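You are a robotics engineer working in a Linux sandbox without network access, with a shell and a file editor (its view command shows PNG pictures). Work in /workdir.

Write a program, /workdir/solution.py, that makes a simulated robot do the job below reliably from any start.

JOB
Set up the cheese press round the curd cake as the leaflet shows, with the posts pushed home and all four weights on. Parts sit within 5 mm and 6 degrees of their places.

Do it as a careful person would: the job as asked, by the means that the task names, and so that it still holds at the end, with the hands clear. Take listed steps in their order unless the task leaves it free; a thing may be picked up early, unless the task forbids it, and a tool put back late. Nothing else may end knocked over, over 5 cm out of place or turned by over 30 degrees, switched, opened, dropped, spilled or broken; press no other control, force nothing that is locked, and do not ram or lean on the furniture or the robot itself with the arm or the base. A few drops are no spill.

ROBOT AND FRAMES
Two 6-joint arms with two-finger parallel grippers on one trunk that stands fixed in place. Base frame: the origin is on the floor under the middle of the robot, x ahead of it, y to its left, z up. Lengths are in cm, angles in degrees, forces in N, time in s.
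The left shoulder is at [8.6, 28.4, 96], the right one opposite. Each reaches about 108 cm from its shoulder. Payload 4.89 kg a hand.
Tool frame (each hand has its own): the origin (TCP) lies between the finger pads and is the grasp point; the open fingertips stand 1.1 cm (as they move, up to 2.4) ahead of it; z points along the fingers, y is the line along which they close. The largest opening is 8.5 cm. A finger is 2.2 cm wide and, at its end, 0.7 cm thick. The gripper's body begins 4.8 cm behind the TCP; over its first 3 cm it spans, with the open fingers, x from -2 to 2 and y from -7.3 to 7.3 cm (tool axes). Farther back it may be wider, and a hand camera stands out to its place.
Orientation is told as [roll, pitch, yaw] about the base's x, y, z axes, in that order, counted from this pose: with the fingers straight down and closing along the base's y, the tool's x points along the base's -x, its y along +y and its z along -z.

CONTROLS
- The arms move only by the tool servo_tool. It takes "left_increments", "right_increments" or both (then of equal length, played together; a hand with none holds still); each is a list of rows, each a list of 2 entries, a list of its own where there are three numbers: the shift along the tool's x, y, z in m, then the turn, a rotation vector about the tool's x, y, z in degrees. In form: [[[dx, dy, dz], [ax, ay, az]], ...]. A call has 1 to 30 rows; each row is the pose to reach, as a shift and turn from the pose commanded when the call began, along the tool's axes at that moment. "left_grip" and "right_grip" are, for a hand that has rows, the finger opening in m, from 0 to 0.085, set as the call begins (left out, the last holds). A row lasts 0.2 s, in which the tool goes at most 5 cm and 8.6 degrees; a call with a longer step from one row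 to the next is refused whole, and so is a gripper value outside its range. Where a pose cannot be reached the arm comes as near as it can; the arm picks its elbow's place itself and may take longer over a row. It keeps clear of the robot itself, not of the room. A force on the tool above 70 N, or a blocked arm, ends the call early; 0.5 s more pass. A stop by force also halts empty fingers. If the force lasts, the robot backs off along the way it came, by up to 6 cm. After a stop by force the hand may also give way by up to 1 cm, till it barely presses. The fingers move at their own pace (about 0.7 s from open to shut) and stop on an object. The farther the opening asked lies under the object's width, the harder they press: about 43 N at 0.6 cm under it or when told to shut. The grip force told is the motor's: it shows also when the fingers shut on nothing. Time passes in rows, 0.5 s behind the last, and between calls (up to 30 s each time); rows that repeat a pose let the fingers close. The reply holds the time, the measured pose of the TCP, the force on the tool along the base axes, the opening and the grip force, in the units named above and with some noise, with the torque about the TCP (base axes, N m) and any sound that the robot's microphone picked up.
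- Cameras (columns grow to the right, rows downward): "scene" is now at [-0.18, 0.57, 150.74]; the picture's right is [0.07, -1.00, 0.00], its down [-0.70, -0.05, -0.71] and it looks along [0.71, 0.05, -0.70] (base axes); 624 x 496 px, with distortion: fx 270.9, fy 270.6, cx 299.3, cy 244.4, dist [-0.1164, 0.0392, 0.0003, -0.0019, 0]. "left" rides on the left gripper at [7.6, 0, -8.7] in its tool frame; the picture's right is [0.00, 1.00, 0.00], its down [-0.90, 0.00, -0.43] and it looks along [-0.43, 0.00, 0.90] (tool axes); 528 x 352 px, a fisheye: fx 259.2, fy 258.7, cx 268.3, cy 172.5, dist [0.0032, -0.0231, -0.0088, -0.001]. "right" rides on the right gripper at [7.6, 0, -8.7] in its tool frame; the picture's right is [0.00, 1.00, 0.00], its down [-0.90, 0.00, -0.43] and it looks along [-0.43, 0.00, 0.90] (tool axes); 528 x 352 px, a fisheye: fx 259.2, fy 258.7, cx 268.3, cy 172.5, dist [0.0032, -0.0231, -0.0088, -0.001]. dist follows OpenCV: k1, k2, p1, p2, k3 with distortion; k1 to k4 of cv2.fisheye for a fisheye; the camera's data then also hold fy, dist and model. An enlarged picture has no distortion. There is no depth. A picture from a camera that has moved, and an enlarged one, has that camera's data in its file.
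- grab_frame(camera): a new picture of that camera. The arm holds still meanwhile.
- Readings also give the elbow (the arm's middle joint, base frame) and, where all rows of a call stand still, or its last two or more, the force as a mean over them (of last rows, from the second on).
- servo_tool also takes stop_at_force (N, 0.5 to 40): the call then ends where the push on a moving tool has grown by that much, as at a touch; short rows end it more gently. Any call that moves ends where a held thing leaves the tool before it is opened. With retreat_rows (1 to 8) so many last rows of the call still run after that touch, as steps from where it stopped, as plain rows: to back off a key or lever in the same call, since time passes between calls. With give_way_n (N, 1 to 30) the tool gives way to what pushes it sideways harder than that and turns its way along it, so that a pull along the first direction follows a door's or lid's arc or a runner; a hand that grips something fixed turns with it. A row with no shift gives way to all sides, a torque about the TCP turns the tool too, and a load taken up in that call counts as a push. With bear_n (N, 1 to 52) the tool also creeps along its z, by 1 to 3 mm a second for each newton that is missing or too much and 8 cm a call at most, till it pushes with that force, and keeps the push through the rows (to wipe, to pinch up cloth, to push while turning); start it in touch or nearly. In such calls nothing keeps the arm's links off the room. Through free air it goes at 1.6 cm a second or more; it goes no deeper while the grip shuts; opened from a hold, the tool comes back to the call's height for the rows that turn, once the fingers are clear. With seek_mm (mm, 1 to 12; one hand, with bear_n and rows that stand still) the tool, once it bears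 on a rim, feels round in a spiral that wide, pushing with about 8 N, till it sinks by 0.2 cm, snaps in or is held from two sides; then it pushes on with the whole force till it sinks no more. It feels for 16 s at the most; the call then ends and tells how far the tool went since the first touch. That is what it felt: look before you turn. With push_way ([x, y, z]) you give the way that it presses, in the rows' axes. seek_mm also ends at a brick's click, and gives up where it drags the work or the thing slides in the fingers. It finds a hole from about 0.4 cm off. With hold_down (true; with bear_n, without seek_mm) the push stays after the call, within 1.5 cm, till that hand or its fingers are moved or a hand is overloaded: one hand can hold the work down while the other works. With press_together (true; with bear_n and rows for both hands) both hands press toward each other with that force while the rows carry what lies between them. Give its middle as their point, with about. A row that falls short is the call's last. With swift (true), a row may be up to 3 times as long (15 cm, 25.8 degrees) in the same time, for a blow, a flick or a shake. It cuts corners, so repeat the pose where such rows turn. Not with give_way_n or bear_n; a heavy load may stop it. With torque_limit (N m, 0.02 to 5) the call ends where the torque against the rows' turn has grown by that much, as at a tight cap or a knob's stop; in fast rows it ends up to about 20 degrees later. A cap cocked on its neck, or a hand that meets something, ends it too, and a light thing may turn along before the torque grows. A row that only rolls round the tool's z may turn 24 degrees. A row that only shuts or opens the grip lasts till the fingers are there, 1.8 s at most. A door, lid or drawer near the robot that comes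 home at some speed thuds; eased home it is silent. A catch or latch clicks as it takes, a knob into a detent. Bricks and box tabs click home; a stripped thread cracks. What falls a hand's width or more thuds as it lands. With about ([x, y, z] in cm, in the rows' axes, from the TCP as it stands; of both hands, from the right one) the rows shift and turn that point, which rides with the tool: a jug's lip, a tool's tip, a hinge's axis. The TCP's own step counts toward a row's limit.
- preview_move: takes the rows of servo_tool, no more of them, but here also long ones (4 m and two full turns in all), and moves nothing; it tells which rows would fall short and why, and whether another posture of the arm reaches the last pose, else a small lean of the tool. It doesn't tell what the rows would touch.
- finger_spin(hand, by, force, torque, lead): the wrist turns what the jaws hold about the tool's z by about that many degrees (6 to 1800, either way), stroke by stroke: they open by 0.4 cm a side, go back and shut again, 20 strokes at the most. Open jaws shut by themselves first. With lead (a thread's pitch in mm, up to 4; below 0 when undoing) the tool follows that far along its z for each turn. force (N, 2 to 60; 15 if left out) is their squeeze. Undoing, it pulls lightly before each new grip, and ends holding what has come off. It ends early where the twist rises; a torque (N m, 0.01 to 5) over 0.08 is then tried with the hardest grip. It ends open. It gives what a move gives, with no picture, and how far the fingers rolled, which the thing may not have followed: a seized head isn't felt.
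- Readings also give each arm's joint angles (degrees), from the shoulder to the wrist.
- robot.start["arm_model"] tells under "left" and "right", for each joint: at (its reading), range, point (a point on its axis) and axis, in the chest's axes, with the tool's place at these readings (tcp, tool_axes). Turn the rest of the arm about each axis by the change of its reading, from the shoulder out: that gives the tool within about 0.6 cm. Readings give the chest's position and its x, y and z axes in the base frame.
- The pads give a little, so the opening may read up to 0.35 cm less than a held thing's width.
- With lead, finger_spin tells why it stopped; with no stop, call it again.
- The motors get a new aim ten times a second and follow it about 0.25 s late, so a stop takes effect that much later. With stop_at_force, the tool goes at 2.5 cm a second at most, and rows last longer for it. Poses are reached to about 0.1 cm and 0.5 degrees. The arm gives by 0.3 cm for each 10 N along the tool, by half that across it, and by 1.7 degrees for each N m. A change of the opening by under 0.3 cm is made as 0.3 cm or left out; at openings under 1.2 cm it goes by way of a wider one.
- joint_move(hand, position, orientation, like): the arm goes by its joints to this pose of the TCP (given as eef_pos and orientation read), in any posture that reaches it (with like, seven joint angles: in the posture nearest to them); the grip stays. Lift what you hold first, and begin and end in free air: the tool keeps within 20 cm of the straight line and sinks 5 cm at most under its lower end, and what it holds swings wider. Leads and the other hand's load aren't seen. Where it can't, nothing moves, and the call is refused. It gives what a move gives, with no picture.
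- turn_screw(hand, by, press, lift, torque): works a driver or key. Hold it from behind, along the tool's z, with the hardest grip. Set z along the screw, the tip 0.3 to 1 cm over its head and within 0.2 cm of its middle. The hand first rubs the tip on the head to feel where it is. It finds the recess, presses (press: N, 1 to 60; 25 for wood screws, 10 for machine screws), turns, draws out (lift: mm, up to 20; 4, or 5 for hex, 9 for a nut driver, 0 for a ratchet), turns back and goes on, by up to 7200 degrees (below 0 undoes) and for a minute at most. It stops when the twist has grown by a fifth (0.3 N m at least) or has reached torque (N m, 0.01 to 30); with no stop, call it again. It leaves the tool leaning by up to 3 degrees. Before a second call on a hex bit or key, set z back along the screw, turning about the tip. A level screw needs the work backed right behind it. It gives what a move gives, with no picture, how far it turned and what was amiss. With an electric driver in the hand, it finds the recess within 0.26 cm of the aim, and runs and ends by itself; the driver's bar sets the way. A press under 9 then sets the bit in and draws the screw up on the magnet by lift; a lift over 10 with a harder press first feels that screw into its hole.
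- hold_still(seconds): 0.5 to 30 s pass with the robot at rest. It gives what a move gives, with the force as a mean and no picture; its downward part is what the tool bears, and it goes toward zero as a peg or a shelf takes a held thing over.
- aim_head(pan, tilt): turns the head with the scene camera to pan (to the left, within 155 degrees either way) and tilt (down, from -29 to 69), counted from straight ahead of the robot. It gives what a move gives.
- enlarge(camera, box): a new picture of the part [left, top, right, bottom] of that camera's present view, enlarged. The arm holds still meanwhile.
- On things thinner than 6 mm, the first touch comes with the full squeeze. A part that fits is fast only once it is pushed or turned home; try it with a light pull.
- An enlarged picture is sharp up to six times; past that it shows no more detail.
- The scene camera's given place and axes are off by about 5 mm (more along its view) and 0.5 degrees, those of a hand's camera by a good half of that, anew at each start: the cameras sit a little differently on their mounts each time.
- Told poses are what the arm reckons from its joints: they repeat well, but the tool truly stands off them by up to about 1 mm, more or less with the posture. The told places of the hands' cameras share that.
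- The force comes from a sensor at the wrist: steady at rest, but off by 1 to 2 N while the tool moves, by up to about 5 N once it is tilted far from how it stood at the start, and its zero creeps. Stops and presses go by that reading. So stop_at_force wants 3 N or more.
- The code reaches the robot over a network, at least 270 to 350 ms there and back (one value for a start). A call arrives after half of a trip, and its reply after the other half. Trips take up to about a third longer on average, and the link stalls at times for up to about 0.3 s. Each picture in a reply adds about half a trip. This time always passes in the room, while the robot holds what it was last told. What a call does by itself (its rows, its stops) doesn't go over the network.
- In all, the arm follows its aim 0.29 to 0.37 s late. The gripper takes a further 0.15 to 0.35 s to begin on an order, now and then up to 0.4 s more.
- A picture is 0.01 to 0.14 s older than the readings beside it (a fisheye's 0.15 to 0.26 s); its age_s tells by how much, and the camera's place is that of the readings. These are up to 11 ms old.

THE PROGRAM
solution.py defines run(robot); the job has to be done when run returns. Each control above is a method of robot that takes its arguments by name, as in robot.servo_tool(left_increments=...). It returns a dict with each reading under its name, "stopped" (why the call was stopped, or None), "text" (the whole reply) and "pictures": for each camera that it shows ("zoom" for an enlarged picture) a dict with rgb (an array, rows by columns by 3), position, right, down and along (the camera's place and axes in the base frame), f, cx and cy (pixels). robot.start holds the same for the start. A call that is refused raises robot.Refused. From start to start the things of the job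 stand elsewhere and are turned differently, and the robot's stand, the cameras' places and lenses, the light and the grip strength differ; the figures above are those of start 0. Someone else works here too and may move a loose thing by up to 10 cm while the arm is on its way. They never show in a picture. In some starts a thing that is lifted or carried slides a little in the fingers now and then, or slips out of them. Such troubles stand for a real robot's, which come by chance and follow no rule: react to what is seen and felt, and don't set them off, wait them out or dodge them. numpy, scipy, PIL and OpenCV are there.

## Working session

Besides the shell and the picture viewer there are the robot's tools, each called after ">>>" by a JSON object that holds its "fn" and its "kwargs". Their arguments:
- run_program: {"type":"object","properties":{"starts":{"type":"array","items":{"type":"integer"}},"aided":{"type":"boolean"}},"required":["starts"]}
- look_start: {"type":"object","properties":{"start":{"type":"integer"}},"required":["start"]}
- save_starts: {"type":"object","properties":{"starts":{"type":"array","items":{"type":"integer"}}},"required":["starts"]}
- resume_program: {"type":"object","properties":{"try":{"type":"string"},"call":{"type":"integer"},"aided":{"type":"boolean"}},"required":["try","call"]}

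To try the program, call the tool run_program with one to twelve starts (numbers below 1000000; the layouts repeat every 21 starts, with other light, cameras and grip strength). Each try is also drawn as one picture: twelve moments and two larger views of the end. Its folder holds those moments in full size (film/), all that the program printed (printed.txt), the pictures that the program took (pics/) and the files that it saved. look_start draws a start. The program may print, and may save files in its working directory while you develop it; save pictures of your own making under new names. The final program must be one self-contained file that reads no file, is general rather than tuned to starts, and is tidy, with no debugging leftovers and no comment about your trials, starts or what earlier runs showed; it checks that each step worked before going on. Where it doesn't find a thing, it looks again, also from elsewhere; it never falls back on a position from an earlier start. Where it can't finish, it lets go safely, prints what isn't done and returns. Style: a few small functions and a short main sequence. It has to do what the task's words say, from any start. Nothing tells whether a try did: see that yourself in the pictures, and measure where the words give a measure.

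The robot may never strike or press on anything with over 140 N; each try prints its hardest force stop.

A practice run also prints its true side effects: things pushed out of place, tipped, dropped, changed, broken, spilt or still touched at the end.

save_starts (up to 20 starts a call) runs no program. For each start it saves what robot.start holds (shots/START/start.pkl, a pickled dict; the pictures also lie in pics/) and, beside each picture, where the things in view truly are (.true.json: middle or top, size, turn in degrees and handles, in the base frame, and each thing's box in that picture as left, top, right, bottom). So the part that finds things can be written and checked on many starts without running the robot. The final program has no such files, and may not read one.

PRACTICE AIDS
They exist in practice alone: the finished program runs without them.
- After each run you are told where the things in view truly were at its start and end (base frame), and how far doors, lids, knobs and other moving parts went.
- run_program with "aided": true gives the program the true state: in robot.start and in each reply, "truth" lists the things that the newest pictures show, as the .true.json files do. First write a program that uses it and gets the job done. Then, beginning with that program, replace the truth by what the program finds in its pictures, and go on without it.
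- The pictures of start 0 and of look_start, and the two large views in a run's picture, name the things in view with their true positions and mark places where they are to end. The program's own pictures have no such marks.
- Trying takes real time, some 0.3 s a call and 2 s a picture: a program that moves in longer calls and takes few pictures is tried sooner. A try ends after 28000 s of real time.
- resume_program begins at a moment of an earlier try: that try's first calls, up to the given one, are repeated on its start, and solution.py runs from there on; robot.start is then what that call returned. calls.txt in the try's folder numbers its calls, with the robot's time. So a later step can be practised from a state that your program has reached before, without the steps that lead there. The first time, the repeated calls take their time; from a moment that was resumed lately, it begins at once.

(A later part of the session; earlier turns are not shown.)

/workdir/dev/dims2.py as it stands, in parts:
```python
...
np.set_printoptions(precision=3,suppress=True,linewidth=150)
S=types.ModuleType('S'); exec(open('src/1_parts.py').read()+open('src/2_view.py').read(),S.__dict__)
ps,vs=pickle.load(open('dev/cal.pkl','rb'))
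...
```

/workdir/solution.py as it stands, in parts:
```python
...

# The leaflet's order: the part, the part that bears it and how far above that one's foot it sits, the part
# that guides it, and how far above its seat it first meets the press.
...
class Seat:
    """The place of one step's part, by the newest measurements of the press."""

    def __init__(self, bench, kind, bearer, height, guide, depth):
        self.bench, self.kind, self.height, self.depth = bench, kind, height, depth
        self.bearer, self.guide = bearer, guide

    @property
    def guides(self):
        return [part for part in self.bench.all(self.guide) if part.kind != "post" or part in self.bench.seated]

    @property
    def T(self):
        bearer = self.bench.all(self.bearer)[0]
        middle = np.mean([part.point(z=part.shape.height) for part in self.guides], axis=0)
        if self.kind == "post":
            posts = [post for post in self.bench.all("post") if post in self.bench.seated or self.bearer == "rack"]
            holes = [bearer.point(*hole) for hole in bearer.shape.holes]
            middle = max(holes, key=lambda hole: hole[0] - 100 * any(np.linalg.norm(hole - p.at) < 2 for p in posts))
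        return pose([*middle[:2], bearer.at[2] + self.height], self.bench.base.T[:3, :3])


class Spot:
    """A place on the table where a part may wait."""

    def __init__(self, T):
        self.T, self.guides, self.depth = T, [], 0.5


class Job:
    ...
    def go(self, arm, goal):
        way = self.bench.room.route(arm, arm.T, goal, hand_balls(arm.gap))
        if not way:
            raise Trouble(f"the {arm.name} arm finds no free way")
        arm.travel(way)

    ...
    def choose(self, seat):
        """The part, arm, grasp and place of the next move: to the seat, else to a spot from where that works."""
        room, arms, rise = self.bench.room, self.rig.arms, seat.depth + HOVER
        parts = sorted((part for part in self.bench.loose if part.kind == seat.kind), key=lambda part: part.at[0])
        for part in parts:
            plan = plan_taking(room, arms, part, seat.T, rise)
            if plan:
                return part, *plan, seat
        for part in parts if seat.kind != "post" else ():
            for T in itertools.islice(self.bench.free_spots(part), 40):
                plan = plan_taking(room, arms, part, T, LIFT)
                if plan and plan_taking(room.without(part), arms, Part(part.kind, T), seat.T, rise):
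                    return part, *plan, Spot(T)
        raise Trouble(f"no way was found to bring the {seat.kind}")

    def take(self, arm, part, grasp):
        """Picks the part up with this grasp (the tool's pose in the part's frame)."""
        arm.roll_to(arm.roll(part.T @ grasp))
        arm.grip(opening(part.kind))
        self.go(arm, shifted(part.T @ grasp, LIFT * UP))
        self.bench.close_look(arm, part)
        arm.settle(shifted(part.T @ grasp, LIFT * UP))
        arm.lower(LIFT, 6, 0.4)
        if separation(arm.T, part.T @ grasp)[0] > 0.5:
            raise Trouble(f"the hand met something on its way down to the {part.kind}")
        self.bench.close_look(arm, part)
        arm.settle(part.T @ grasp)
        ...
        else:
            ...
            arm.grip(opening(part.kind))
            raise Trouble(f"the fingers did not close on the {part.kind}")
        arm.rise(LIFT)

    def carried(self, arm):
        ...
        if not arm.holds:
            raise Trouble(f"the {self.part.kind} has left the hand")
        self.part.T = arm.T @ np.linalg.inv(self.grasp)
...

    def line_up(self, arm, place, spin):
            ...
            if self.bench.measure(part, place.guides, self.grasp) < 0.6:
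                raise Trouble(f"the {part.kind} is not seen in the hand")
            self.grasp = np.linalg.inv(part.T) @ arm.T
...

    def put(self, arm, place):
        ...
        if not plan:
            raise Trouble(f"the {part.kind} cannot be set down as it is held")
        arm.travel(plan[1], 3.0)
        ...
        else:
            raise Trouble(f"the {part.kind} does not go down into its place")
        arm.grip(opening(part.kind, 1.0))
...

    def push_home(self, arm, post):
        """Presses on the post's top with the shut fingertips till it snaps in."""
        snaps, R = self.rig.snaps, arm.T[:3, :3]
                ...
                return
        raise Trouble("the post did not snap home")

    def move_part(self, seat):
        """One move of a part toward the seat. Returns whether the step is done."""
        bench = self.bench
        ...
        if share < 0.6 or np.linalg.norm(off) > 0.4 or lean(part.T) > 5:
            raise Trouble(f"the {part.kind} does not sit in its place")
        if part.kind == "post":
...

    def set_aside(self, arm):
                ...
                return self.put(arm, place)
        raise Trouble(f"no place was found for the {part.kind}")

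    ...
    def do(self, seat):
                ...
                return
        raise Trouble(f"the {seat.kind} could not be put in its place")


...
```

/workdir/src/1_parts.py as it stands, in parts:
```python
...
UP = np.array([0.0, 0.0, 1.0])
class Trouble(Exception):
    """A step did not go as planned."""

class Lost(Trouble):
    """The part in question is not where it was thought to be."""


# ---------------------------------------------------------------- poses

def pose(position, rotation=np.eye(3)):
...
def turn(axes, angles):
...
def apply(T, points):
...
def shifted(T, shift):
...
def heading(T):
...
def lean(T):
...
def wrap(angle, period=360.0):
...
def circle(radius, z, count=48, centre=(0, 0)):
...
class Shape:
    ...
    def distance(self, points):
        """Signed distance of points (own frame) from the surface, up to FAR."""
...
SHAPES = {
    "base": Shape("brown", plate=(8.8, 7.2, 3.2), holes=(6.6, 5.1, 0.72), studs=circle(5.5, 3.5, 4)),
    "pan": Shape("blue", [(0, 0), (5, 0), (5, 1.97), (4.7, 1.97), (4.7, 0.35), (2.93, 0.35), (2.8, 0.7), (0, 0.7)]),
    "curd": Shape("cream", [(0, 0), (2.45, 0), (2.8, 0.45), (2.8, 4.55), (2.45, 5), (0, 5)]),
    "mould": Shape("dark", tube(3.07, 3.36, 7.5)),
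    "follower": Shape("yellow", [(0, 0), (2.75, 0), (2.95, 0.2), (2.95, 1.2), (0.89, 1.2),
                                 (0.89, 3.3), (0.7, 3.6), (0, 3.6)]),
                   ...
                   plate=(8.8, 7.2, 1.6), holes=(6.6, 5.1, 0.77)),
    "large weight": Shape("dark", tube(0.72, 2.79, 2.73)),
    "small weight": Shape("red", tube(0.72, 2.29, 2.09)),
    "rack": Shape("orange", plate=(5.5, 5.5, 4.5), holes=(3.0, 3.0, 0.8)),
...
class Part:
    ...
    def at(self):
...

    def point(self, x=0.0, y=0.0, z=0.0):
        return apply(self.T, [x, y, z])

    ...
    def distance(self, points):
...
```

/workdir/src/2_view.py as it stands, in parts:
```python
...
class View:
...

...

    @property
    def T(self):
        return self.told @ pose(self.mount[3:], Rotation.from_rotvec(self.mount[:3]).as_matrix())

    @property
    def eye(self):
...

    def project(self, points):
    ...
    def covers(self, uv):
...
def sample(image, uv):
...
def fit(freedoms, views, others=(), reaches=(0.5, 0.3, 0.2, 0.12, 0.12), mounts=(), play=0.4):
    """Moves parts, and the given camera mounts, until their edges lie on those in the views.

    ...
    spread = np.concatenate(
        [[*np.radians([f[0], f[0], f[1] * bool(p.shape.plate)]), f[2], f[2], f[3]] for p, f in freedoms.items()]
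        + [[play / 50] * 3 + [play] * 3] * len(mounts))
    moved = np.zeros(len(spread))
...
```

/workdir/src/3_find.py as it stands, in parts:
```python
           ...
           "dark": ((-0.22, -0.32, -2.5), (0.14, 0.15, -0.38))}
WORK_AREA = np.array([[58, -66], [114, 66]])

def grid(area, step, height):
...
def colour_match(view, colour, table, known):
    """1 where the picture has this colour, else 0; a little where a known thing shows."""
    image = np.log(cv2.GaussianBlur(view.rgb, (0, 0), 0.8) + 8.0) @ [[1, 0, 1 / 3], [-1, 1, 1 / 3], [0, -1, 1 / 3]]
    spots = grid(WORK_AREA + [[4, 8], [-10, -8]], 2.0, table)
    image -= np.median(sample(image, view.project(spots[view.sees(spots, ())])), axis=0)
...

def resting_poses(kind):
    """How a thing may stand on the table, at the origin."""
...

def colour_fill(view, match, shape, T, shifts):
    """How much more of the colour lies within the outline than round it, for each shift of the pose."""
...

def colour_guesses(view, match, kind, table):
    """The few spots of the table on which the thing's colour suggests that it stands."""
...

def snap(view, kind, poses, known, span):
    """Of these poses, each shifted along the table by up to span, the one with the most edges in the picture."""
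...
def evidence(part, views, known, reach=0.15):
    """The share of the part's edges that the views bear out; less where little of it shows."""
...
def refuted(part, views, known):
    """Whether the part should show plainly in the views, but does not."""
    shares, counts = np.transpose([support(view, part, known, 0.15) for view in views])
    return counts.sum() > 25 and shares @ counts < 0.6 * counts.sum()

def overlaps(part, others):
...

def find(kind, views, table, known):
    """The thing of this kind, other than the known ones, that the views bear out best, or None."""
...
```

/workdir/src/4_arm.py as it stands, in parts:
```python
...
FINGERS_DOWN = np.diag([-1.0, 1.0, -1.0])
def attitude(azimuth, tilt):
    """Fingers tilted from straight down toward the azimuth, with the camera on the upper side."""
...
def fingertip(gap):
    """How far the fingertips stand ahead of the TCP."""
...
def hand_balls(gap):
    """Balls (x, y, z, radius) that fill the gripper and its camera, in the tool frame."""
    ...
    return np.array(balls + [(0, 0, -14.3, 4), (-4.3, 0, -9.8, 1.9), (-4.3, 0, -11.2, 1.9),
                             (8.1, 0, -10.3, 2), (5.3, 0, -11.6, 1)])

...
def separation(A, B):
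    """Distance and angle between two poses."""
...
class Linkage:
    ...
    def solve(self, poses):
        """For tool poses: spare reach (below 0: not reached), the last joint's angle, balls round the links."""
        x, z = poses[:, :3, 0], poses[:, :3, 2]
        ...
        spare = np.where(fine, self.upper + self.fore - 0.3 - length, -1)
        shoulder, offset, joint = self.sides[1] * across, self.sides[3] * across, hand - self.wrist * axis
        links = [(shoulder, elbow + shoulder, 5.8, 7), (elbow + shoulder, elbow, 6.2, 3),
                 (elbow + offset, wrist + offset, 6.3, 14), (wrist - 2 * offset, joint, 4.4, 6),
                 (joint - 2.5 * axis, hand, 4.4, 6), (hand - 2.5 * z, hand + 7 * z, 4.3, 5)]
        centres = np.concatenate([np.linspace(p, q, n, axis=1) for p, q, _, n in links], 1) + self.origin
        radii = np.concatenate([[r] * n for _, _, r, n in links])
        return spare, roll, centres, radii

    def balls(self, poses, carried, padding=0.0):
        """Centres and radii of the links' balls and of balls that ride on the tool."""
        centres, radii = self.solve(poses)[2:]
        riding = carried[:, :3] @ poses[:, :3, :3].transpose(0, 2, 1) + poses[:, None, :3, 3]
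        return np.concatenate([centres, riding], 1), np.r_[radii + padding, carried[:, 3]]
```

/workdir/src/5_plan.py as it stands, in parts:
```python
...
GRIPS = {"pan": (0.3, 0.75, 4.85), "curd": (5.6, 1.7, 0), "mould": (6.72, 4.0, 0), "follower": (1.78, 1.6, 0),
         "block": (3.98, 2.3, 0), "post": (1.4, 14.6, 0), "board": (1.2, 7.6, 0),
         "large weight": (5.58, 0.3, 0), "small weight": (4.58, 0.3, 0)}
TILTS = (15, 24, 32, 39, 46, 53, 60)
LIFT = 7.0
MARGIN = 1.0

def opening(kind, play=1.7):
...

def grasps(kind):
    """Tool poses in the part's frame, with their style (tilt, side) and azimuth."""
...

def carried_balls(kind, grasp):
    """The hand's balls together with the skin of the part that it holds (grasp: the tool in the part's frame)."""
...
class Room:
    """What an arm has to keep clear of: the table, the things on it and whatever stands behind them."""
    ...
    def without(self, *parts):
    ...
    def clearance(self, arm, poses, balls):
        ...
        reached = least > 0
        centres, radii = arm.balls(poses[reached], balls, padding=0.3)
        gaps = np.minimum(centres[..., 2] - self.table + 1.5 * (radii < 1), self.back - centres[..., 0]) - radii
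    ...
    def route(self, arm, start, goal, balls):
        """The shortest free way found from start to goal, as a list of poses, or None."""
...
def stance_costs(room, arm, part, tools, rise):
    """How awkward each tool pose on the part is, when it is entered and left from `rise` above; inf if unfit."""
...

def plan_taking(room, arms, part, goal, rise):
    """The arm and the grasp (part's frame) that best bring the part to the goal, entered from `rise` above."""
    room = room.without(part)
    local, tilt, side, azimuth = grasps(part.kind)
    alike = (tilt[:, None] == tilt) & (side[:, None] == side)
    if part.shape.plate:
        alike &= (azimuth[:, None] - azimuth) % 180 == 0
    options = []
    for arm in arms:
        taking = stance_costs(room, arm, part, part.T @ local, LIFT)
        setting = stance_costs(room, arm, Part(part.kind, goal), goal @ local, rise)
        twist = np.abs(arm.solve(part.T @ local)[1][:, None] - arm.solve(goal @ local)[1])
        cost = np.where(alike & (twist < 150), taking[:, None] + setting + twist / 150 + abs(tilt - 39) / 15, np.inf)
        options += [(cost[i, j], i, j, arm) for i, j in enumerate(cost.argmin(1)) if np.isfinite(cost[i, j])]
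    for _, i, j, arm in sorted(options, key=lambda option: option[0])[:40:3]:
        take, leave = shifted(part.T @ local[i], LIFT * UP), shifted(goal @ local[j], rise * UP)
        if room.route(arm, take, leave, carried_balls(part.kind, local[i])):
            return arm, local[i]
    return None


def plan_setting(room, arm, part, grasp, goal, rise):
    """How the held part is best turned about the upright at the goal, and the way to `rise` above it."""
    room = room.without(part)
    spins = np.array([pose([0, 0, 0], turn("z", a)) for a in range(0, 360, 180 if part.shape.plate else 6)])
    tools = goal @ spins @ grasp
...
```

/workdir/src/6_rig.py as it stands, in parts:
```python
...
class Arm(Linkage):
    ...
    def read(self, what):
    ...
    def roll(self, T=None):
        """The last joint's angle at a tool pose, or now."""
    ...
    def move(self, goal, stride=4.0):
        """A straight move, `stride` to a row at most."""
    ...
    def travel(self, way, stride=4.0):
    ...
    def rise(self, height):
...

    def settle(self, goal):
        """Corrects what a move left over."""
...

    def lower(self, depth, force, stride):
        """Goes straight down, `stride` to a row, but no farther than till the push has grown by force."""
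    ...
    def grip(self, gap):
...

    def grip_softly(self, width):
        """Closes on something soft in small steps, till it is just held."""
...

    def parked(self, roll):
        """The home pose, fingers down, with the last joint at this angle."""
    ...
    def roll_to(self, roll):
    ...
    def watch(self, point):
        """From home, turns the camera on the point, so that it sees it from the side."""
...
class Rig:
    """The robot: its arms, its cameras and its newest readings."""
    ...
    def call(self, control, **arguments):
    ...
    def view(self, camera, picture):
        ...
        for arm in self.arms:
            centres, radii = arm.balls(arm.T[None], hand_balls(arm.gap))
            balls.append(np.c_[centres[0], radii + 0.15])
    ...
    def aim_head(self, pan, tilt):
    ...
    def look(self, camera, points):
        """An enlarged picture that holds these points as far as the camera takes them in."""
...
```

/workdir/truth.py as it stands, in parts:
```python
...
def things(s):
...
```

```bash
cd /workdir; mkdir -p bak/src_016; cp src/*.py bak/src_016/; python3 - <<'E'
def sub(p,old,new):
    s=open(p).read(); assert s.count(old)==1,(p,old,s.count(old)); open(p,'w').write(s.replace(old,new))
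def between(p,a,b,new):
    s=open(p).read(); i=s.index(a); j=s.index(b,i) if b else len(s); open(p,'w').write(s[:i]+new+s[j:])
# parts
sub('src/1_parts.py','''    def point(self, x=0.0''','''    @property
    def lies(self):
        return 65 < lean(self.T) < 115

    def point(self, x=0.0''')
sub('src/2_view.py','''        [[*np.radians([f[0], f[0], f[1] * bool(p.shape.plate)]), f[2], f[2], f[3]] for p, f in freedoms.items()]
        + [[play / 50] * 3 + [play] * 3] * len(mounts))''','''        [[*np.radians([tip, tip, spin * bool(part.shape.plate or part.lies)]), shift, shift, up]
         for part, (tip, spin, shift, up) in freedoms.items()] + [[play / 50] * 3 + [play] * 3] * len(mounts))''')
# find
sub('src/3_find.py','WORK_AREA = np.array([[58, -66], [114, 66]])','WORK_AREA = np.array([[54, -66], [114, 66]])\nROLLING = ("curd", "mould", "block", "post", "large weight", "small weight")')
sub('src/3_find.py','WORK_AREA + [[4, 8], [-10, -8]]','WORK_AREA + [[8, 8], [-10, -8]]')
between('src/3_find.py','def resting_poses','def colour_fill','''def standing(kind):
    """How a thing may stand, at the origin."""
    if kind == "leaflet":
        return [pose(13 * UP, turn("yz", [-58, yaw])) for yaw in range(-20, 21, 2)]
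    return [pose([0, 0, 0], turn("z", yaw)) for yaw in (range(0, 180, 4) if SHAPES[kind].plate else [0])]


def lying(kind):
    """How a thing may lie on its side, at the origin and with its own x pointing down."""
    shape = SHAPES[kind]
    yaws = range(0, 180, 4 if shape.height > 10 else 12) if kind in ROLLING else ()
    return [pose(shape.radius * UP, turn("yz", [90, yaw])) @ pose(-shape.height / 2 * UP) for yaw in yaws]


''')
between('src/3_find.py','def colour_guesses','def snap','''def colour_guesses(view, match, kind, rests, level):
    """The few spots at this level on which the thing's colour suggests that it rests."""
    shape = SHAPES[kind]
    spots = grid(WORK_AREA + [[0, 0], [12 * (kind == "leaflet"), 0]], 0.6 + shape.extent / 15, level)
    uv = view.project(spots + apply(rests[0], shape.height / 2 * UP))
    spots = spots[view.covers(uv) & (sample(cv2.dilate(match, np.ones((15, 15))), uv) > 0.5)]
    rests = rests[::8 if shape.plate else 2]
    scores = np.max([colour_fill(view, match, shape, T, spots) for T in rests], axis=0) if len(spots) else [0]
    guesses = []
    while len(guesses) < 4 and max(scores) > max(0.18, 0.5 * guesses[0][0] if guesses else 0):
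        guesses.append((scores.max(), spots[scores.argmax()]))
        scores[np.linalg.norm(spots - guesses[-1][1], axis=1) < 1 + shape.extent] = 0
    return [spot for _, spot in guesses]


''')
sub('src/3_find.py','shares @ counts < 0.6 * counts.sum()','shares @ counts < 0.53 * counts.sum()')
between('src/3_find.py','def find(',None,'''def find(kind, views, table, known, ways, heights=(0,), loose=0):
    """The thing of this kind, other than the known ones, that the views bear out best, or None.

    It is sought in these ways of resting and at these heights over the table, and may lean by `loose`.
    """
    best, found, shape = 0.0, None, SHAPES[kind]
    for view in views:
        match = colour_match(view, shape.colour, table, known)
        for rests, height in itertools.product(filter(None, (way(kind) for way in ways)), heights):
            for spot in colour_guesses(view, match, kind, rests, table + height):
                part = Part(kind, snap(view, kind, [shifted(T, spot) for T in rests], known, 2 + shape.extent / 6))
                fit({part: (loose, 5, 0.5, 0.2 + loose / 20)}, views, known, (0.6, 0.4, 0.3, 0.2))
                share = evidence(part, views, known)
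                fill = colour_fill(view, match, shape, part.T, np.zeros((1, 3)))[0]
                if share > 0.55 and fill > 0.2 and share + 0.3 * fill > best and not overlaps(part, known):
                    best, found = share + 0.3 * fill, part
    return found

''')
# arm
sub('src/4_arm.py','(8.1, 0, -10.3, 2)','(8.1, 0, -10.3, 2.3)')
between('src/4_arm.py','        shoulder, offset, joint',None,'''        shoulder, offset, joint = self.sides[1] * across, self.sides[3] * across, hand - self.wrist * axis
        links = [(shoulder, elbow + shoulder, 7, 5.8, 6.5), (elbow + shoulder, elbow, 3, 6.2, 6.5),
                 (elbow + offset, wrist + offset, 14, 4.4, 6.5), (wrist - 2 * offset, joint, 6, 4.4, 4.7),
                 (joint - 2.5 * axis, hand, 6, 4.4, 4.7), (hand - 2.5 * z, hand + 7 * z, 5, 4.3, 4.6)]
        centres = np.concatenate([np.linspace(p, q, n, axis=1) for p, q, n, _, _ in links], 1) + self.origin
        return spare, roll, centres, np.vstack([[radii] * n for _, _, n, *radii in links])

    def balls(self, poses, carried, padded):
        """Centres and radii of the links' balls and of balls that ride on the tool."""
        centres, radii = self.solve(poses)[2:]
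        riding = carried[:, :3] @ poses[:, :3, :3].transpose(0, 2, 1) + poses[:, None, :3, 3]
        return np.concatenate([centres, riding], 1), np.r_[radii[:, int(padded)], carried[:, 3]]

''')
sub('src/4_arm.py','''        """For tool poses: spare reach (below 0: not reached), the last joint's angle, balls round the links."""''','''        """For tool poses: the spare reach (below 0: not reached), the last joint's angle, and balls round the links.

        Each ball has two radii: that which shows in pictures, and a padded one that must be kept free.
        """''')
# plan
p='src/5_plan.py'
sub(p,'arm.balls(poses[reached], balls, padding=0.3)','arm.balls(poses[reached], balls, padded=True)')
between(p,'TILTS = ','MARGIN','''TILTS = (15, 24, 32, 39, 46, 53, 60)
TILTS_IF_LYING = (53, 60, 68, 75, 82, 90)
''')
between(p,'def grasps','def carried_balls','''def grasps(part):
    """Tool poses in the part's frame, with their style (tilt, side) and azimuth."""
    width, low, reach = GRIPS[part.kind]
    found = []
    for tilt, side, azimuth in itertools.product(TILTS_IF_LYING if part.lies else TILTS, {-reach, reach}, range(0, 360, 6)):
        R, sine, cosine = attitude(azimuth, tilt), np.sin(np.radians(tilt)), np.cos(np.radians(tilt))
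        back = max(1.3 * sine + 1.1 * cosine + 0.15 - width / 2, 0) if part.lies else 0
        pad = turn("z", azimuth) @ [-back, 0, low + 1.3 * cosine + 1.1 * sine] + side * R[:, 1]
        found.append((pose(pad - (fingertip(width) - 1.3) * R[:, 2], R), tilt, side, azimuth))
    return [np.array(column) for column in zip(*found)]


''')
between(p,'def plan_taking','def plan_setting','''def plan_taking(room, arms, part, goal, rise):
    """The arm and the grasp (part's frame) that best bring the part to the goal, by way of `rise` above both."""
    room = room.without(part)
    local, tilt, side, azimuth = grasps(part)
    alike = (tilt[:, None] == tilt) & (side[:, None] == side)
    if part.shape.plate:
        alike &= (azimuth[:, None] - azimuth) % 180 == 0
    if part.lies:
        alike &= azimuth[:, None] == 0
    style = (90 - tilt) / 5 if part.lies and part.kind == "post" else abs(tilt - 39) / 15
    options = []
    for arm in arms:
        taking = stance_costs(room, arm, part, part.T @ local, rise)
        setting = stance_costs(room, arm, Part(part.kind, goal), goal @ local, rise)
        twist = np.abs(arm.solve(part.T @ local)[1][:, None] - arm.solve(goal @ local)[1])
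        cost = np.where(alike & (twist < 150), taking[:, None] + setting + twist / 150 + style, np.inf)
        options += [(cost[i, j], i, j, arm) for i, j in enumerate(cost.argmin(1)) if np.isfinite(cost[i, j])]
    for _, i, j, arm in sorted(options, key=lambda option: option[0])[:40:1 if part.lies else 3]:
        take, leave = shifted(part.T @ local[i], rise * UP), shifted(goal @ local[j], rise * UP)
        if room.route(arm, take, leave, carried_balls(part.kind, local[i])):
            return arm, local[i]
    return None


''')
# rig
p='src/6_rig.py'
between(p,'    def settle','    def lower','''    def settle(self, goal, point=(0, 0, 0)):
        """Corrects what a move left over, so that above all this point of the tool's frame comes out right."""
        if separation(self.T, goal)[1] > 0.8:
            self.move(goal, 2.0)
        for _ in range(3):
            error = apply(goal, point) - apply(self.T, point)
            if np.linalg.norm(error) > 0.07:
                self.move(shifted(self.T, error), 2.0)

''')
between(p,'    def grip_softly','    def parked','''    def squeeze(self):
        """The grip force, as the mean of several readings."""
        return np.mean([self.rig.call("hold_still", seconds=0.5)[f"{self.name}_gripper_force"] for _ in range(4)])

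    def grip_softly(self, width):
        """Closes on something soft till it is just held.

        Jaws that stall short of the opening asked squeeze hard. So each step asks for the least change that they
        act on, which takes them a little past that opening.
        """
        self.grip(width + 0.15)
        for _ in range(5):
            before = self.gap
            for change in np.arange(0.2, 0.35, 0.02):
                self.grip(before - change)
                if self.gap < before - 0.13:
                    break
            if self.gap < width - 0.95 or self.gap < width - 0.52 and self.squeeze() > 1.9:
                return

''')
sub(p,'arm.balls(arm.T[None], hand_balls(arm.gap))','arm.balls(arm.T[None], hand_balls(arm.gap), padded=False)')
E
cat > src/7_bench.py <<'E'

# ---------------------------------------------------------------- keeping track of the table

THINGS = ["leaflet", "base", "rack", *["post"] * 4, "board", "pan", "block", "small weight", "small weight",
          "mould", "large weight", "large weight", "follower", "curd", "saucer"]
REACHES = (2.0, 1.5, 1.0, 0.6, 0.4, 0.3, 0.2, 0.15, 0.12)
FIXED = (0, 0, 0, 0)


def surroundings(parts, margin):
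    """The corners of a box round these parts."""
    points = np.vstack([part.skin() for part in parts])
    return list(itertools.product(*zip(points.min(0) - margin, points.max(0) + margin)))


class Bench:
    """What stands where: `loose` things on the table, and the parts that are `seated` on the base."""

    def __init__(self, rig):
        self.rig, self.table, self.loose, self.seated = rig, 74.0, [], []

    @property
    def parts(self):
        return self.loose + self.seated

    def all(self, kind):
        return [part for part in self.parts if part.kind == kind]

    def one(self, kind):
        if not self.all(kind):
            raise Trouble(f"the {kind} was not found")
        return self.all(kind)[0]

    @property
    def middle(self):
        return self.one("base").at if self.all("base") else np.array([*WORK_AREA.mean(0), self.table])

    @property
    def room(self):
        ends = [part.middle[0] + part.shape.extent for part in self.parts if part.kind != "leaflet"]
        return Room(self.table, max(ends + [90]) + 3.5, self.parts)

    def missing(self):
        return [kind for k, kind in enumerate(THINGS) if len(self.all(kind)) < THINGS[:k + 1].count(kind)]

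    def free_spots(self, part):
        """Poses on the table, between the other things, that have room for the part; the nearest first."""
        others = [other for other in self.parts if other is not part]
        points = np.vstack([other.skin()[:, :2] for other in self.parts if other.kind != "leaflet"])
        hull, spots = cv2.convexHull(points.astype(np.float32)), grid(WORK_AREA, 4, self.table)
        for spot in spots[np.argsort(np.linalg.norm(spots - part.at, axis=1))]:
            for yaw in (45, -45, 90, 0) if part.shape.plate else (0,):
                T = pose(spot, turn("z", heading(part.T) + yaw))
                skin = apply(T, part.shape.skin())
                if (cv2.pointPolygonTest(hull, spot[:2], True) > 0.7 * part.shape.extent
                        and all(other.distance(skin).min() > 2 for other in others)):
                    yield T

    def overview(self):
        """The table in three enlarged pictures of the head's camera."""
        boxes = (itertools.product([60, 112], [y - 24, y + 24], [self.table, self.table + 10]) for y in (45, 0, -45))
        return [self.rig.look("scene", list(box)) for box in boxes]

    def side_views(self):
        """The table as the hands see it from where they are."""
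        return [self.rig.look(arm.name, grid(WORK_AREA, 12, self.table)) for arm in self.rig.arms]

    def tour(self, arm):
        """Pictures of the arm's half of the table, from high above."""
        side, views = np.sign(arm.home[1]), []
        for x, y, R in ((70, 14, FINGERS_DOWN), (84, 40, attitude(-25 * side, 28)), (84, 8, attitude(-45 * side, 28))):
            T = pose([x, y * side, self.table + 34 + 8 * bool(self.seated)], R)
            if abs(arm.roll(T) - arm.roll()) > 90:
                arm.move(arm.parked(arm.roll()))
                arm.roll_to(arm.roll(T))
            arm.move(T)
            box = itertools.product([62, 108], T[1, 3] + [-25, 25], [self.table])
            views.append(self.rig.look(arm.name, list(box)))
        arm.move(arm.parked(arm.roll()))
        arm.watch(self.middle)
        return views

    def racked_post(self, views):
        """A further post that the views show in the rack, or None."""
        posts = [Part("post", rack.T @ pose([*hole, 0.8])) for rack in self.all("rack") for hole in rack.shape.holes]
        posts = [post for post in posts if not overlaps(post, self.all("post"))]
        post = max(posts, key=lambda post: evidence(post, views, self.parts + posts), default=None)
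        return post if post and evidence(post, views, self.parts + posts) > 0.6 else None

    def find_missing(self, views, ways, heights=(0,), loose=0, least=0.0):
        """Adds the missing things for which the views give at least this much evidence."""
        for kind in self.missing():
            part = self.racked_post(views) if kind == "post" else None
            if not part and (kind != "post" or lying in ways):
                slanted = kind in ("curd", "leaflet")
                part = find(kind, views, self.table, self.parts, ways, heights, max(loose, 5 * slanted))
                part = part if part and evidence(part, views, self.parts) > least else None
            self.loose += [part] if part else []

    def survey(self):
        """Finds all things, and with them the table's height and how the cameras sit on their mounts."""
        for arm in self.rig.arms:
            arm.travel([pose([*arm.T[:2, 3], arm.home[2]], FINGERS_DOWN), pose(arm.home, FINGERS_DOWN)])
            arm.grip(8.5)
        self.rig.aim_head(0, 42)
        views = self.overview()
        self.find_missing(views, [standing])
        views += [view for arm in self.rig.arms for view in self.tour(arm)] + self.side_views()
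        if len(self.loose) < 6:
            self.find_missing(views, [standing])
        firm = [part for part in self.loose if part.kind not in ("leaflet", "post", "curd", "saucer")]
        if len(firm) < 3:
            raise Trouble("too few of the parts were found")
        mounts = list(self.rig.mounts.values())
        fit({part: (0, 2, 2, 0.3) for part in firm}, views, self.parts, REACHES, mounts)
        self.table = np.median([part.at[2] for part in firm])
        for part in firm:
            part.T[2, 3] = self.table
        fit({part: (0, 1, 0.3, 0) for part in firm}, views, self.parts, REACHES[-2:], mounts)
        self.loose = [part for part in firm if evidence(part, views, self.parts) > 0.8]
        self.find_missing(views, [standing])

    def take_stock(self, wanted=(), expected=()):
        """Finds anew whatever is no longer where it was; a missing part may have fallen into an expected pose.

        Where something stays lost, or a wanted kind is lacking, empty hands look at the table from above.
        """
        views, count, bases = self.overview() + self.side_views(), len(self.loose), self.all("base")
        self.loose = [part for part in self.loose if part.kind == "leaflet" or not refuted(part, views, self.parts)]
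        self.find_missing(views, [standing, lying], least=0.75)
        lacking = set(wanted) - {part.kind for part in self.loose}
        if (lacking or len(self.loose) < count) and not any(arm.holds for arm in self.rig.arms):
            views += [view for arm in self.rig.arms for view in self.tour(arm)]
            self.find_missing(views, [standing, lying], least=0.75)
            for part in expected:
                if part.kind in self.missing() and evidence(part, views, self.parts) > 0.65:
                    self.loose.append(part)
            self.find_missing(views, [standing, lying], heights=(0, 1.5, 3.2, 4.5), loose=8)
        for old, new in zip(bases, self.all("base")):
            if abs(wrap(heading(new.T) - heading(old.T))) > 90:
                new.T = new.T @ pose([0, 0, 0], turn("z", 180))
            for part in self.seated:
                part.T = new.T @ np.linalg.inv(old.T) @ part.T

    def close_look(self, arm, part):
        """Refines where a loose part stands, with the arm's camera."""
        view = self.rig.look(arm.name, surroundings([part], 3))
        slant = 3 if part.kind == "curd" or abs(wrap(lean(part.T), 90)) > 2 else 0.5 * (part.kind == "post")
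        fit({part: (slant, 2, 0.5, 0.03)}, [view], self.parts)
        if refuted(part, [view], self.parts):
            self.loose.remove(part)
            raise Trouble(f"the {part.kind} is not where it was seen")

    def measure(self, part, guides, pivot):
        """Measures a part and its guides against the base with all three cameras. Returns the evidence.

        A lean shows badly, so a new one, about the y of the pivot pose, is taken only if nothing else fits.
        """
        base, start = self.one("base"), part.T
        views = [self.rig.look(camera, surroundings([part, base, *guides], 1)) for camera in self.rig.mounts]
        for view in views:
            view.mount = view.mount.copy()
        freedoms = {part: (3 if part.kind == "pan" else 0.5, 3, 0.5, 0.5),
                    **{guide: (0.3, 0.3, 0.1, 0.1) for guide in guides}, base: FIXED}
        fit(freedoms, views, self.parts, REACHES[3:], [view.mount for view in views], play=0.18)
        if refuted(base, views, self.parts):
            raise Trouble("the base is not where it was seen")
        share, best = evidence(part, views, self.parts, 0.1), part.T
        for pitch in (0, 5, -5, 10, -10, 16, -16) if share < 0.78 else ():
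            part.T = pivot @ pose([0, 0, 0], turn("y", pitch)) @ np.linalg.inv(pivot) @ start
            fit({part: (6, 6, 0.7, 0.7)}, views, self.parts, REACHES[1:])
            if evidence(part, views, self.parts, 0.1) > share + 0.08:
                share, best = evidence(part, views, self.parts, 0.1), part.T
        part.T = best
        return share

E
cat > src/8_job.py <<'E'

# ---------------------------------------------------------------- the job

# The leaflet's order: the part, the part that bears it and how far above that one's foot it sits, the part
# that guides it, and how far above its seat it first meets the press.
STEPS = [("pan", "base", 3.2, "base", 0.9), ("curd", "pan", 0.7, "pan", 1.3), ("mould", "pan", 0.35, "pan", 5.4),
         ("follower", "curd", 5.0, "mould", 2.2), ("block", "follower", 1.2, "follower", 2.4),
         *[("post", "base", 1.1, "base", 2.1)] * 4, ("board", "block", 5.0, "post", 5.3),
         ("large weight", "board", 1.6, "board", 10.6), ("large weight", "board", 4.33, "board", 7.9),
         ("small weight", "board", 7.06, "board", 5.2), ("small weight", "board", 9.15, "board", 3.1)]
RACK = ("post", "rack", 0.8, "rack", 3.7)
LIFT = 7.0
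TRIES = 6


class Seat:
    """The place of one step's part, by the newest measurements of the press."""

    def __init__(self, bench, kind, bearer, height, guide, depth):
        self.bench, self.kind, self.height, self.depth = bench, kind, height, depth
        self.bearer, self.guide, self.rise = bearer, guide, max(depth + 2, LIFT)

    @property
    def guides(self):
        return [part for part in self.bench.all(self.guide) if part.kind != "post" or part in self.bench.seated]

    @property
    def T(self):
        bearer = self.bench.one(self.bearer)
        middle = np.mean([part.point(z=part.shape.height) for part in self.guides], axis=0)
        if self.kind == "post":
            posts = [post for post in self.bench.all("post") if post in self.bench.seated or self.bearer == "rack"]
            holes = [bearer.point(*hole) for hole in bearer.shape.holes]
            middle = max(holes, key=lambda hole: hole[0] - 100 * any(np.linalg.norm(hole - p.at) < 2 for p in posts))
        return pose([*middle[:2], bearer.at[2] + self.height], self.bench.one("base").T[:3, :3])

    def holds(self, part):
        return np.linalg.norm((part.at - self.T[:3, 3]) * [1, 1, 0.8]) < 0.4 and lean(part.T) < 5


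class Spot:
    """A place on the table where a part may wait."""

    def __init__(self, T):
        self.T, self.guides, self.depth, self.rise = T, [], 1.5, LIFT


class Job:
    def __init__(self, robot):
        self.rig = Rig(robot)
        self.bench = Bench(self.rig)
        self.part, self.grasp = None, None

    def go(self, arm, goal):
        way = self.bench.room.route(arm, arm.T, goal, hand_balls(arm.gap))
        if not way:
            raise Trouble(f"the {arm.name} arm finds no free way")
        arm.travel(way)

    def choose(self, seat):
        """The part, arm, grasp and place of the next move: to the seat, else to a place from where that works."""
        bench, arms = self.bench, self.rig.arms
        parts = [part for part in bench.loose if part.kind == seat.kind]
        parts.sort(key=lambda part: (np.linalg.norm(part.at - seat.T[:3, 3]) > 3, not part.lies, part.at[0]))
        if not parts:
            raise Trouble(f"the {seat.kind} was not found")
        for relay, part in itertools.product((False, True), parts):
            for place in self.waiting_places(part) if relay else [seat]:
                for _ in range(2 if part.lies else 1):
                    part.T = part.T @ pose(part.shape.height * UP, turn("x", 180)) if part.lies else part.T
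                    plan = plan_taking(bench.room, arms, part, place.T, seat.rise)
                    onward = Part(part.kind, place.T)
                    if plan and (not relay or plan_taking(bench.room.without(part), arms, onward, seat.T, seat.rise)):
                        return part, *plan, place
        raise Trouble(f"no way was found to bring the {seat.kind}")

    def waiting_places(self, part):
        """Where the part may be put down for a while; a post stands only in the rack."""
        if part.kind == "post":
            return [Seat(self.bench, *RACK)]
        return map(Spot, itertools.islice(self.bench.free_spots(part), 40))

    def approach(self, arm, part, grasp, rise):
        """Brings the open hand over the part, for this grasp (the tool's pose in the part's frame)."""
        arm.roll_to(arm.roll(part.T @ grasp))
        arm.grip(opening(part.kind))
        self.go(arm, shifted(part.T @ grasp, rise * UP))
        self.bench.close_look(arm, part)
        arm.settle(shifted(part.T @ grasp, rise * UP))

    def take(self, arm, part, grasp, rise):
        """From above the part, picks it up."""
        arm.lower(rise, 6, 0.4)
        if separation(arm.T, part.T @ grasp)[0] > 0.5:
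            raise Trouble(f"the hand met something on its way down to the {part.kind}")
        self.bench.close_look(arm, part)
        arm.settle(part.T @ grasp)
        self.part, self.grasp, width = part, np.linalg.inv(part.T) @ arm.T, GRIPS[part.kind][0]
        if part.kind == "curd":
            arm.grip_softly(width)
            part.squash = pose([0, 0, 0], np.eye(3) - (1 - arm.gap / width) * np.outer(grasp[:3, 1], grasp[:3, 1]))
        else:
            arm.grip(max(width - 0.7, 0))
        if not arm.holds or not -0.3 - width / 6 < arm.gap - width < 0.4:
            arm.grip(opening(part.kind))
            raise Trouble(f"the fingers did not close on the {part.kind}")
        arm.rise(rise)

    def carried(self, arm):
        """The held part, where it is if it still sits in the hand as it was taken."""
        if not arm.holds:
            raise Trouble(f"the {self.part.kind} has left the hand")
        self.part.T = arm.T @ np.linalg.inv(self.grasp)
        return self.part

    def line_up(self, arm, place, offset):
        """Measures how the part sits in the hand and brings it just over its place. Returns that grasp."""
        part = self.carried(arm)
        if self.bench.measure(part, place.guides, arm.T) < 0.6:
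            raise Trouble(f"the {part.kind} is not seen in the hand")
        grasp = np.linalg.inv(part.T) @ arm.T
        arm.settle(shifted(place.T @ offset, (place.depth + 0.8) * UP) @ grasp, np.linalg.inv(grasp)[:3, 3])
        return grasp

    def put(self, arm, place):
        """Sets the held part down in its place and lets go. Where it is stopped short, it tries a little aside."""
        part = self.carried(arm)
        plan = plan_setting(self.bench.room, arm, part, self.grasp, place.T, place.rise)
        if not plan:
            raise Trouble(f"the {part.kind} cannot be set down as it is held")
        spin, way = plan
        arm.travel(way, 3.0)
        self.line_up(arm, place, spin)
        for aside in [np.zeros(3), *circle(0.25, 0, 6)[[0, 3, 1, 4, 2, 5]]]:
            grasp, top = self.line_up(arm, place, shifted(spin, aside)), arm.T[2, 3]
            arm.lower(place.depth + 0.95, 4, 0.15)
            part.T = arm.T @ np.linalg.inv(grasp)
            if part.at[2] - place.T[2, 3] < min(place.depth / 2, 1.0):
                break
            arm.rise(top - arm.T[2, 3])
        else:
            raise Trouble(f"the {part.kind} does not go down into its place")
        arm.grip(opening(part.kind, 1.0))
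        part.T[2, 3], part.squash = place.T[2, 3], np.eye(4)
        arm.rise(place.rise)

    def push_home(self, arm, post):
        """Presses on the post's top with the shut fingertips till it snaps in."""
        snaps, R = self.rig.snaps, arm.T[:3, :3]
        tip = [-1.1, 0, fingertip(0) - 0.4 * (abs(R[2, 2]) < 0.35)]
        arm.grip(0)
        for force in (24, 36):
            arm.settle(pose(post.point(z=post.shape.height + 0.6) - R @ tip, R))
            arm.lower(0.6 + force / 13, force, 0.12)
            arm.rise(4)
            if self.rig.snaps > snaps:
                return
        raise Trouble("the post did not snap home")

    def move_part(self, seat):
        """One move of a part toward the seat. Returns whether the step is done."""
        part, arm, grasp, place = self.choose(seat)
        self.approach(arm, part, grasp, seat.rise)
        if not seat.holds(part):
            self.take(arm, part, grasp, seat.rise)
            self.put(arm, place)
            if place is not seat:
                return False
        if self.bench.measure(part, seat.guides, shifted(arm.T, -seat.rise * UP)) < 0.6 or not seat.holds(part):
            raise Trouble(f"the {part.kind} does not sit in its place")
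        if part.kind == "post":
            self.push_home(arm, part)
        self.bench.loose.remove(part)
        self.bench.seated.append(part)
        return True

    def set_aside(self, arm):
        """Puts the held part down where there is room."""
        part = self.carried(arm)
        self.bench.take_stock()
        self.bench.loose += [] if part in self.bench.loose or part.kind not in self.bench.missing() else [part]
        for place in self.waiting_places(part):
            if plan_setting(self.bench.room, arm, part, self.grasp, place.T, place.rise):
                return self.put(arm, place)
        raise Trouble(f"no place was found for the {part.kind}")

    def clear_hands(self):
        """Empties the hands and takes them home, where their cameras watch the press."""
        for arm in self.rig.arms:
            if arm.holds:
                self.set_aside(arm)
            if np.linalg.norm(arm.T[:3, 3] - arm.home) > 1:
                self.go(arm, arm.parked(arm.roll()))
            arm.grip(8.5)
            arm.watch(self.bench.middle)

    def back_off(self):
        """Raises a hand that is among the things."""
        for arm in self.rig.arms:
            if arm.T[2, 3] < self.bench.table + 28:
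                arm.lower(-LIFT, 15, 0.5)

    def do(self, seat):
        """Does one step. Each try begins with empty hands and a fresh look at the table."""
        for _ in range(TRIES):
            try:
                self.clear_hands()
                expected = [Part(seat.kind, seat.T)] if self.bench.all("base") else []
                self.bench.take_stock(["base", seat.kind], expected)
                if self.move_part(seat):
                    return
            except Trouble as trouble:
                print(f"Trouble with the {seat.kind}: {trouble}.")
                self.back_off()
        raise Trouble(f"the {seat.kind} could not be put in its place")

    def let_go(self):
        """Frees the hands; a part that finds no place is lowered till it rests."""
        try:
            self.clear_hands()
        except Trouble:
            for arm in self.rig.arms:
                if arm.holds:
                    arm.lower(self.carried(arm).skin()[:, 2].min() - self.bench.table, 4, 0.3)
                    arm.grip(opening(self.part.kind))
                    arm.lower(-2 * LIFT, 15, 0.5)
            self.clear_hands()

    def undone(self):
        """The parts that were not put on, and those that no longer show in their places."""
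        bench = self.bench
        views = bench.overview() + bench.side_views()
        showing = [part for part in bench.seated if part.kind not in ("curd", "follower")]
        return ([part.kind for part in showing if refuted(part, views, bench.parts)]
                + [step[0] for step in STEPS[len(bench.seated):]])


def run(robot):
    job = Job(robot)
    try:
        try:
            job.bench.survey()
            for step in STEPS:
                job.do(Seat(job.bench, *step))
        finally:
            job.let_go()
    except Trouble as trouble:
        print(f"Stopped: {trouble}.")
    undone = job.undone()
    print(f"Not done: {', '.join(undone)}." if undone else "The cheese press is set up.")
E
python3 - <<'E'
p='/workdir/src/1_parts.py'; s=open(p).read()
s=s.replace('''class Lost(Trouble):
    """The part in question is not where it was thought to be."""


''',''); open(p,'w').write(s)
E
grep -n "LIFT" src/5_plan.py src/6_rig.py src/7_bench.py
```

```text
(no output)
```

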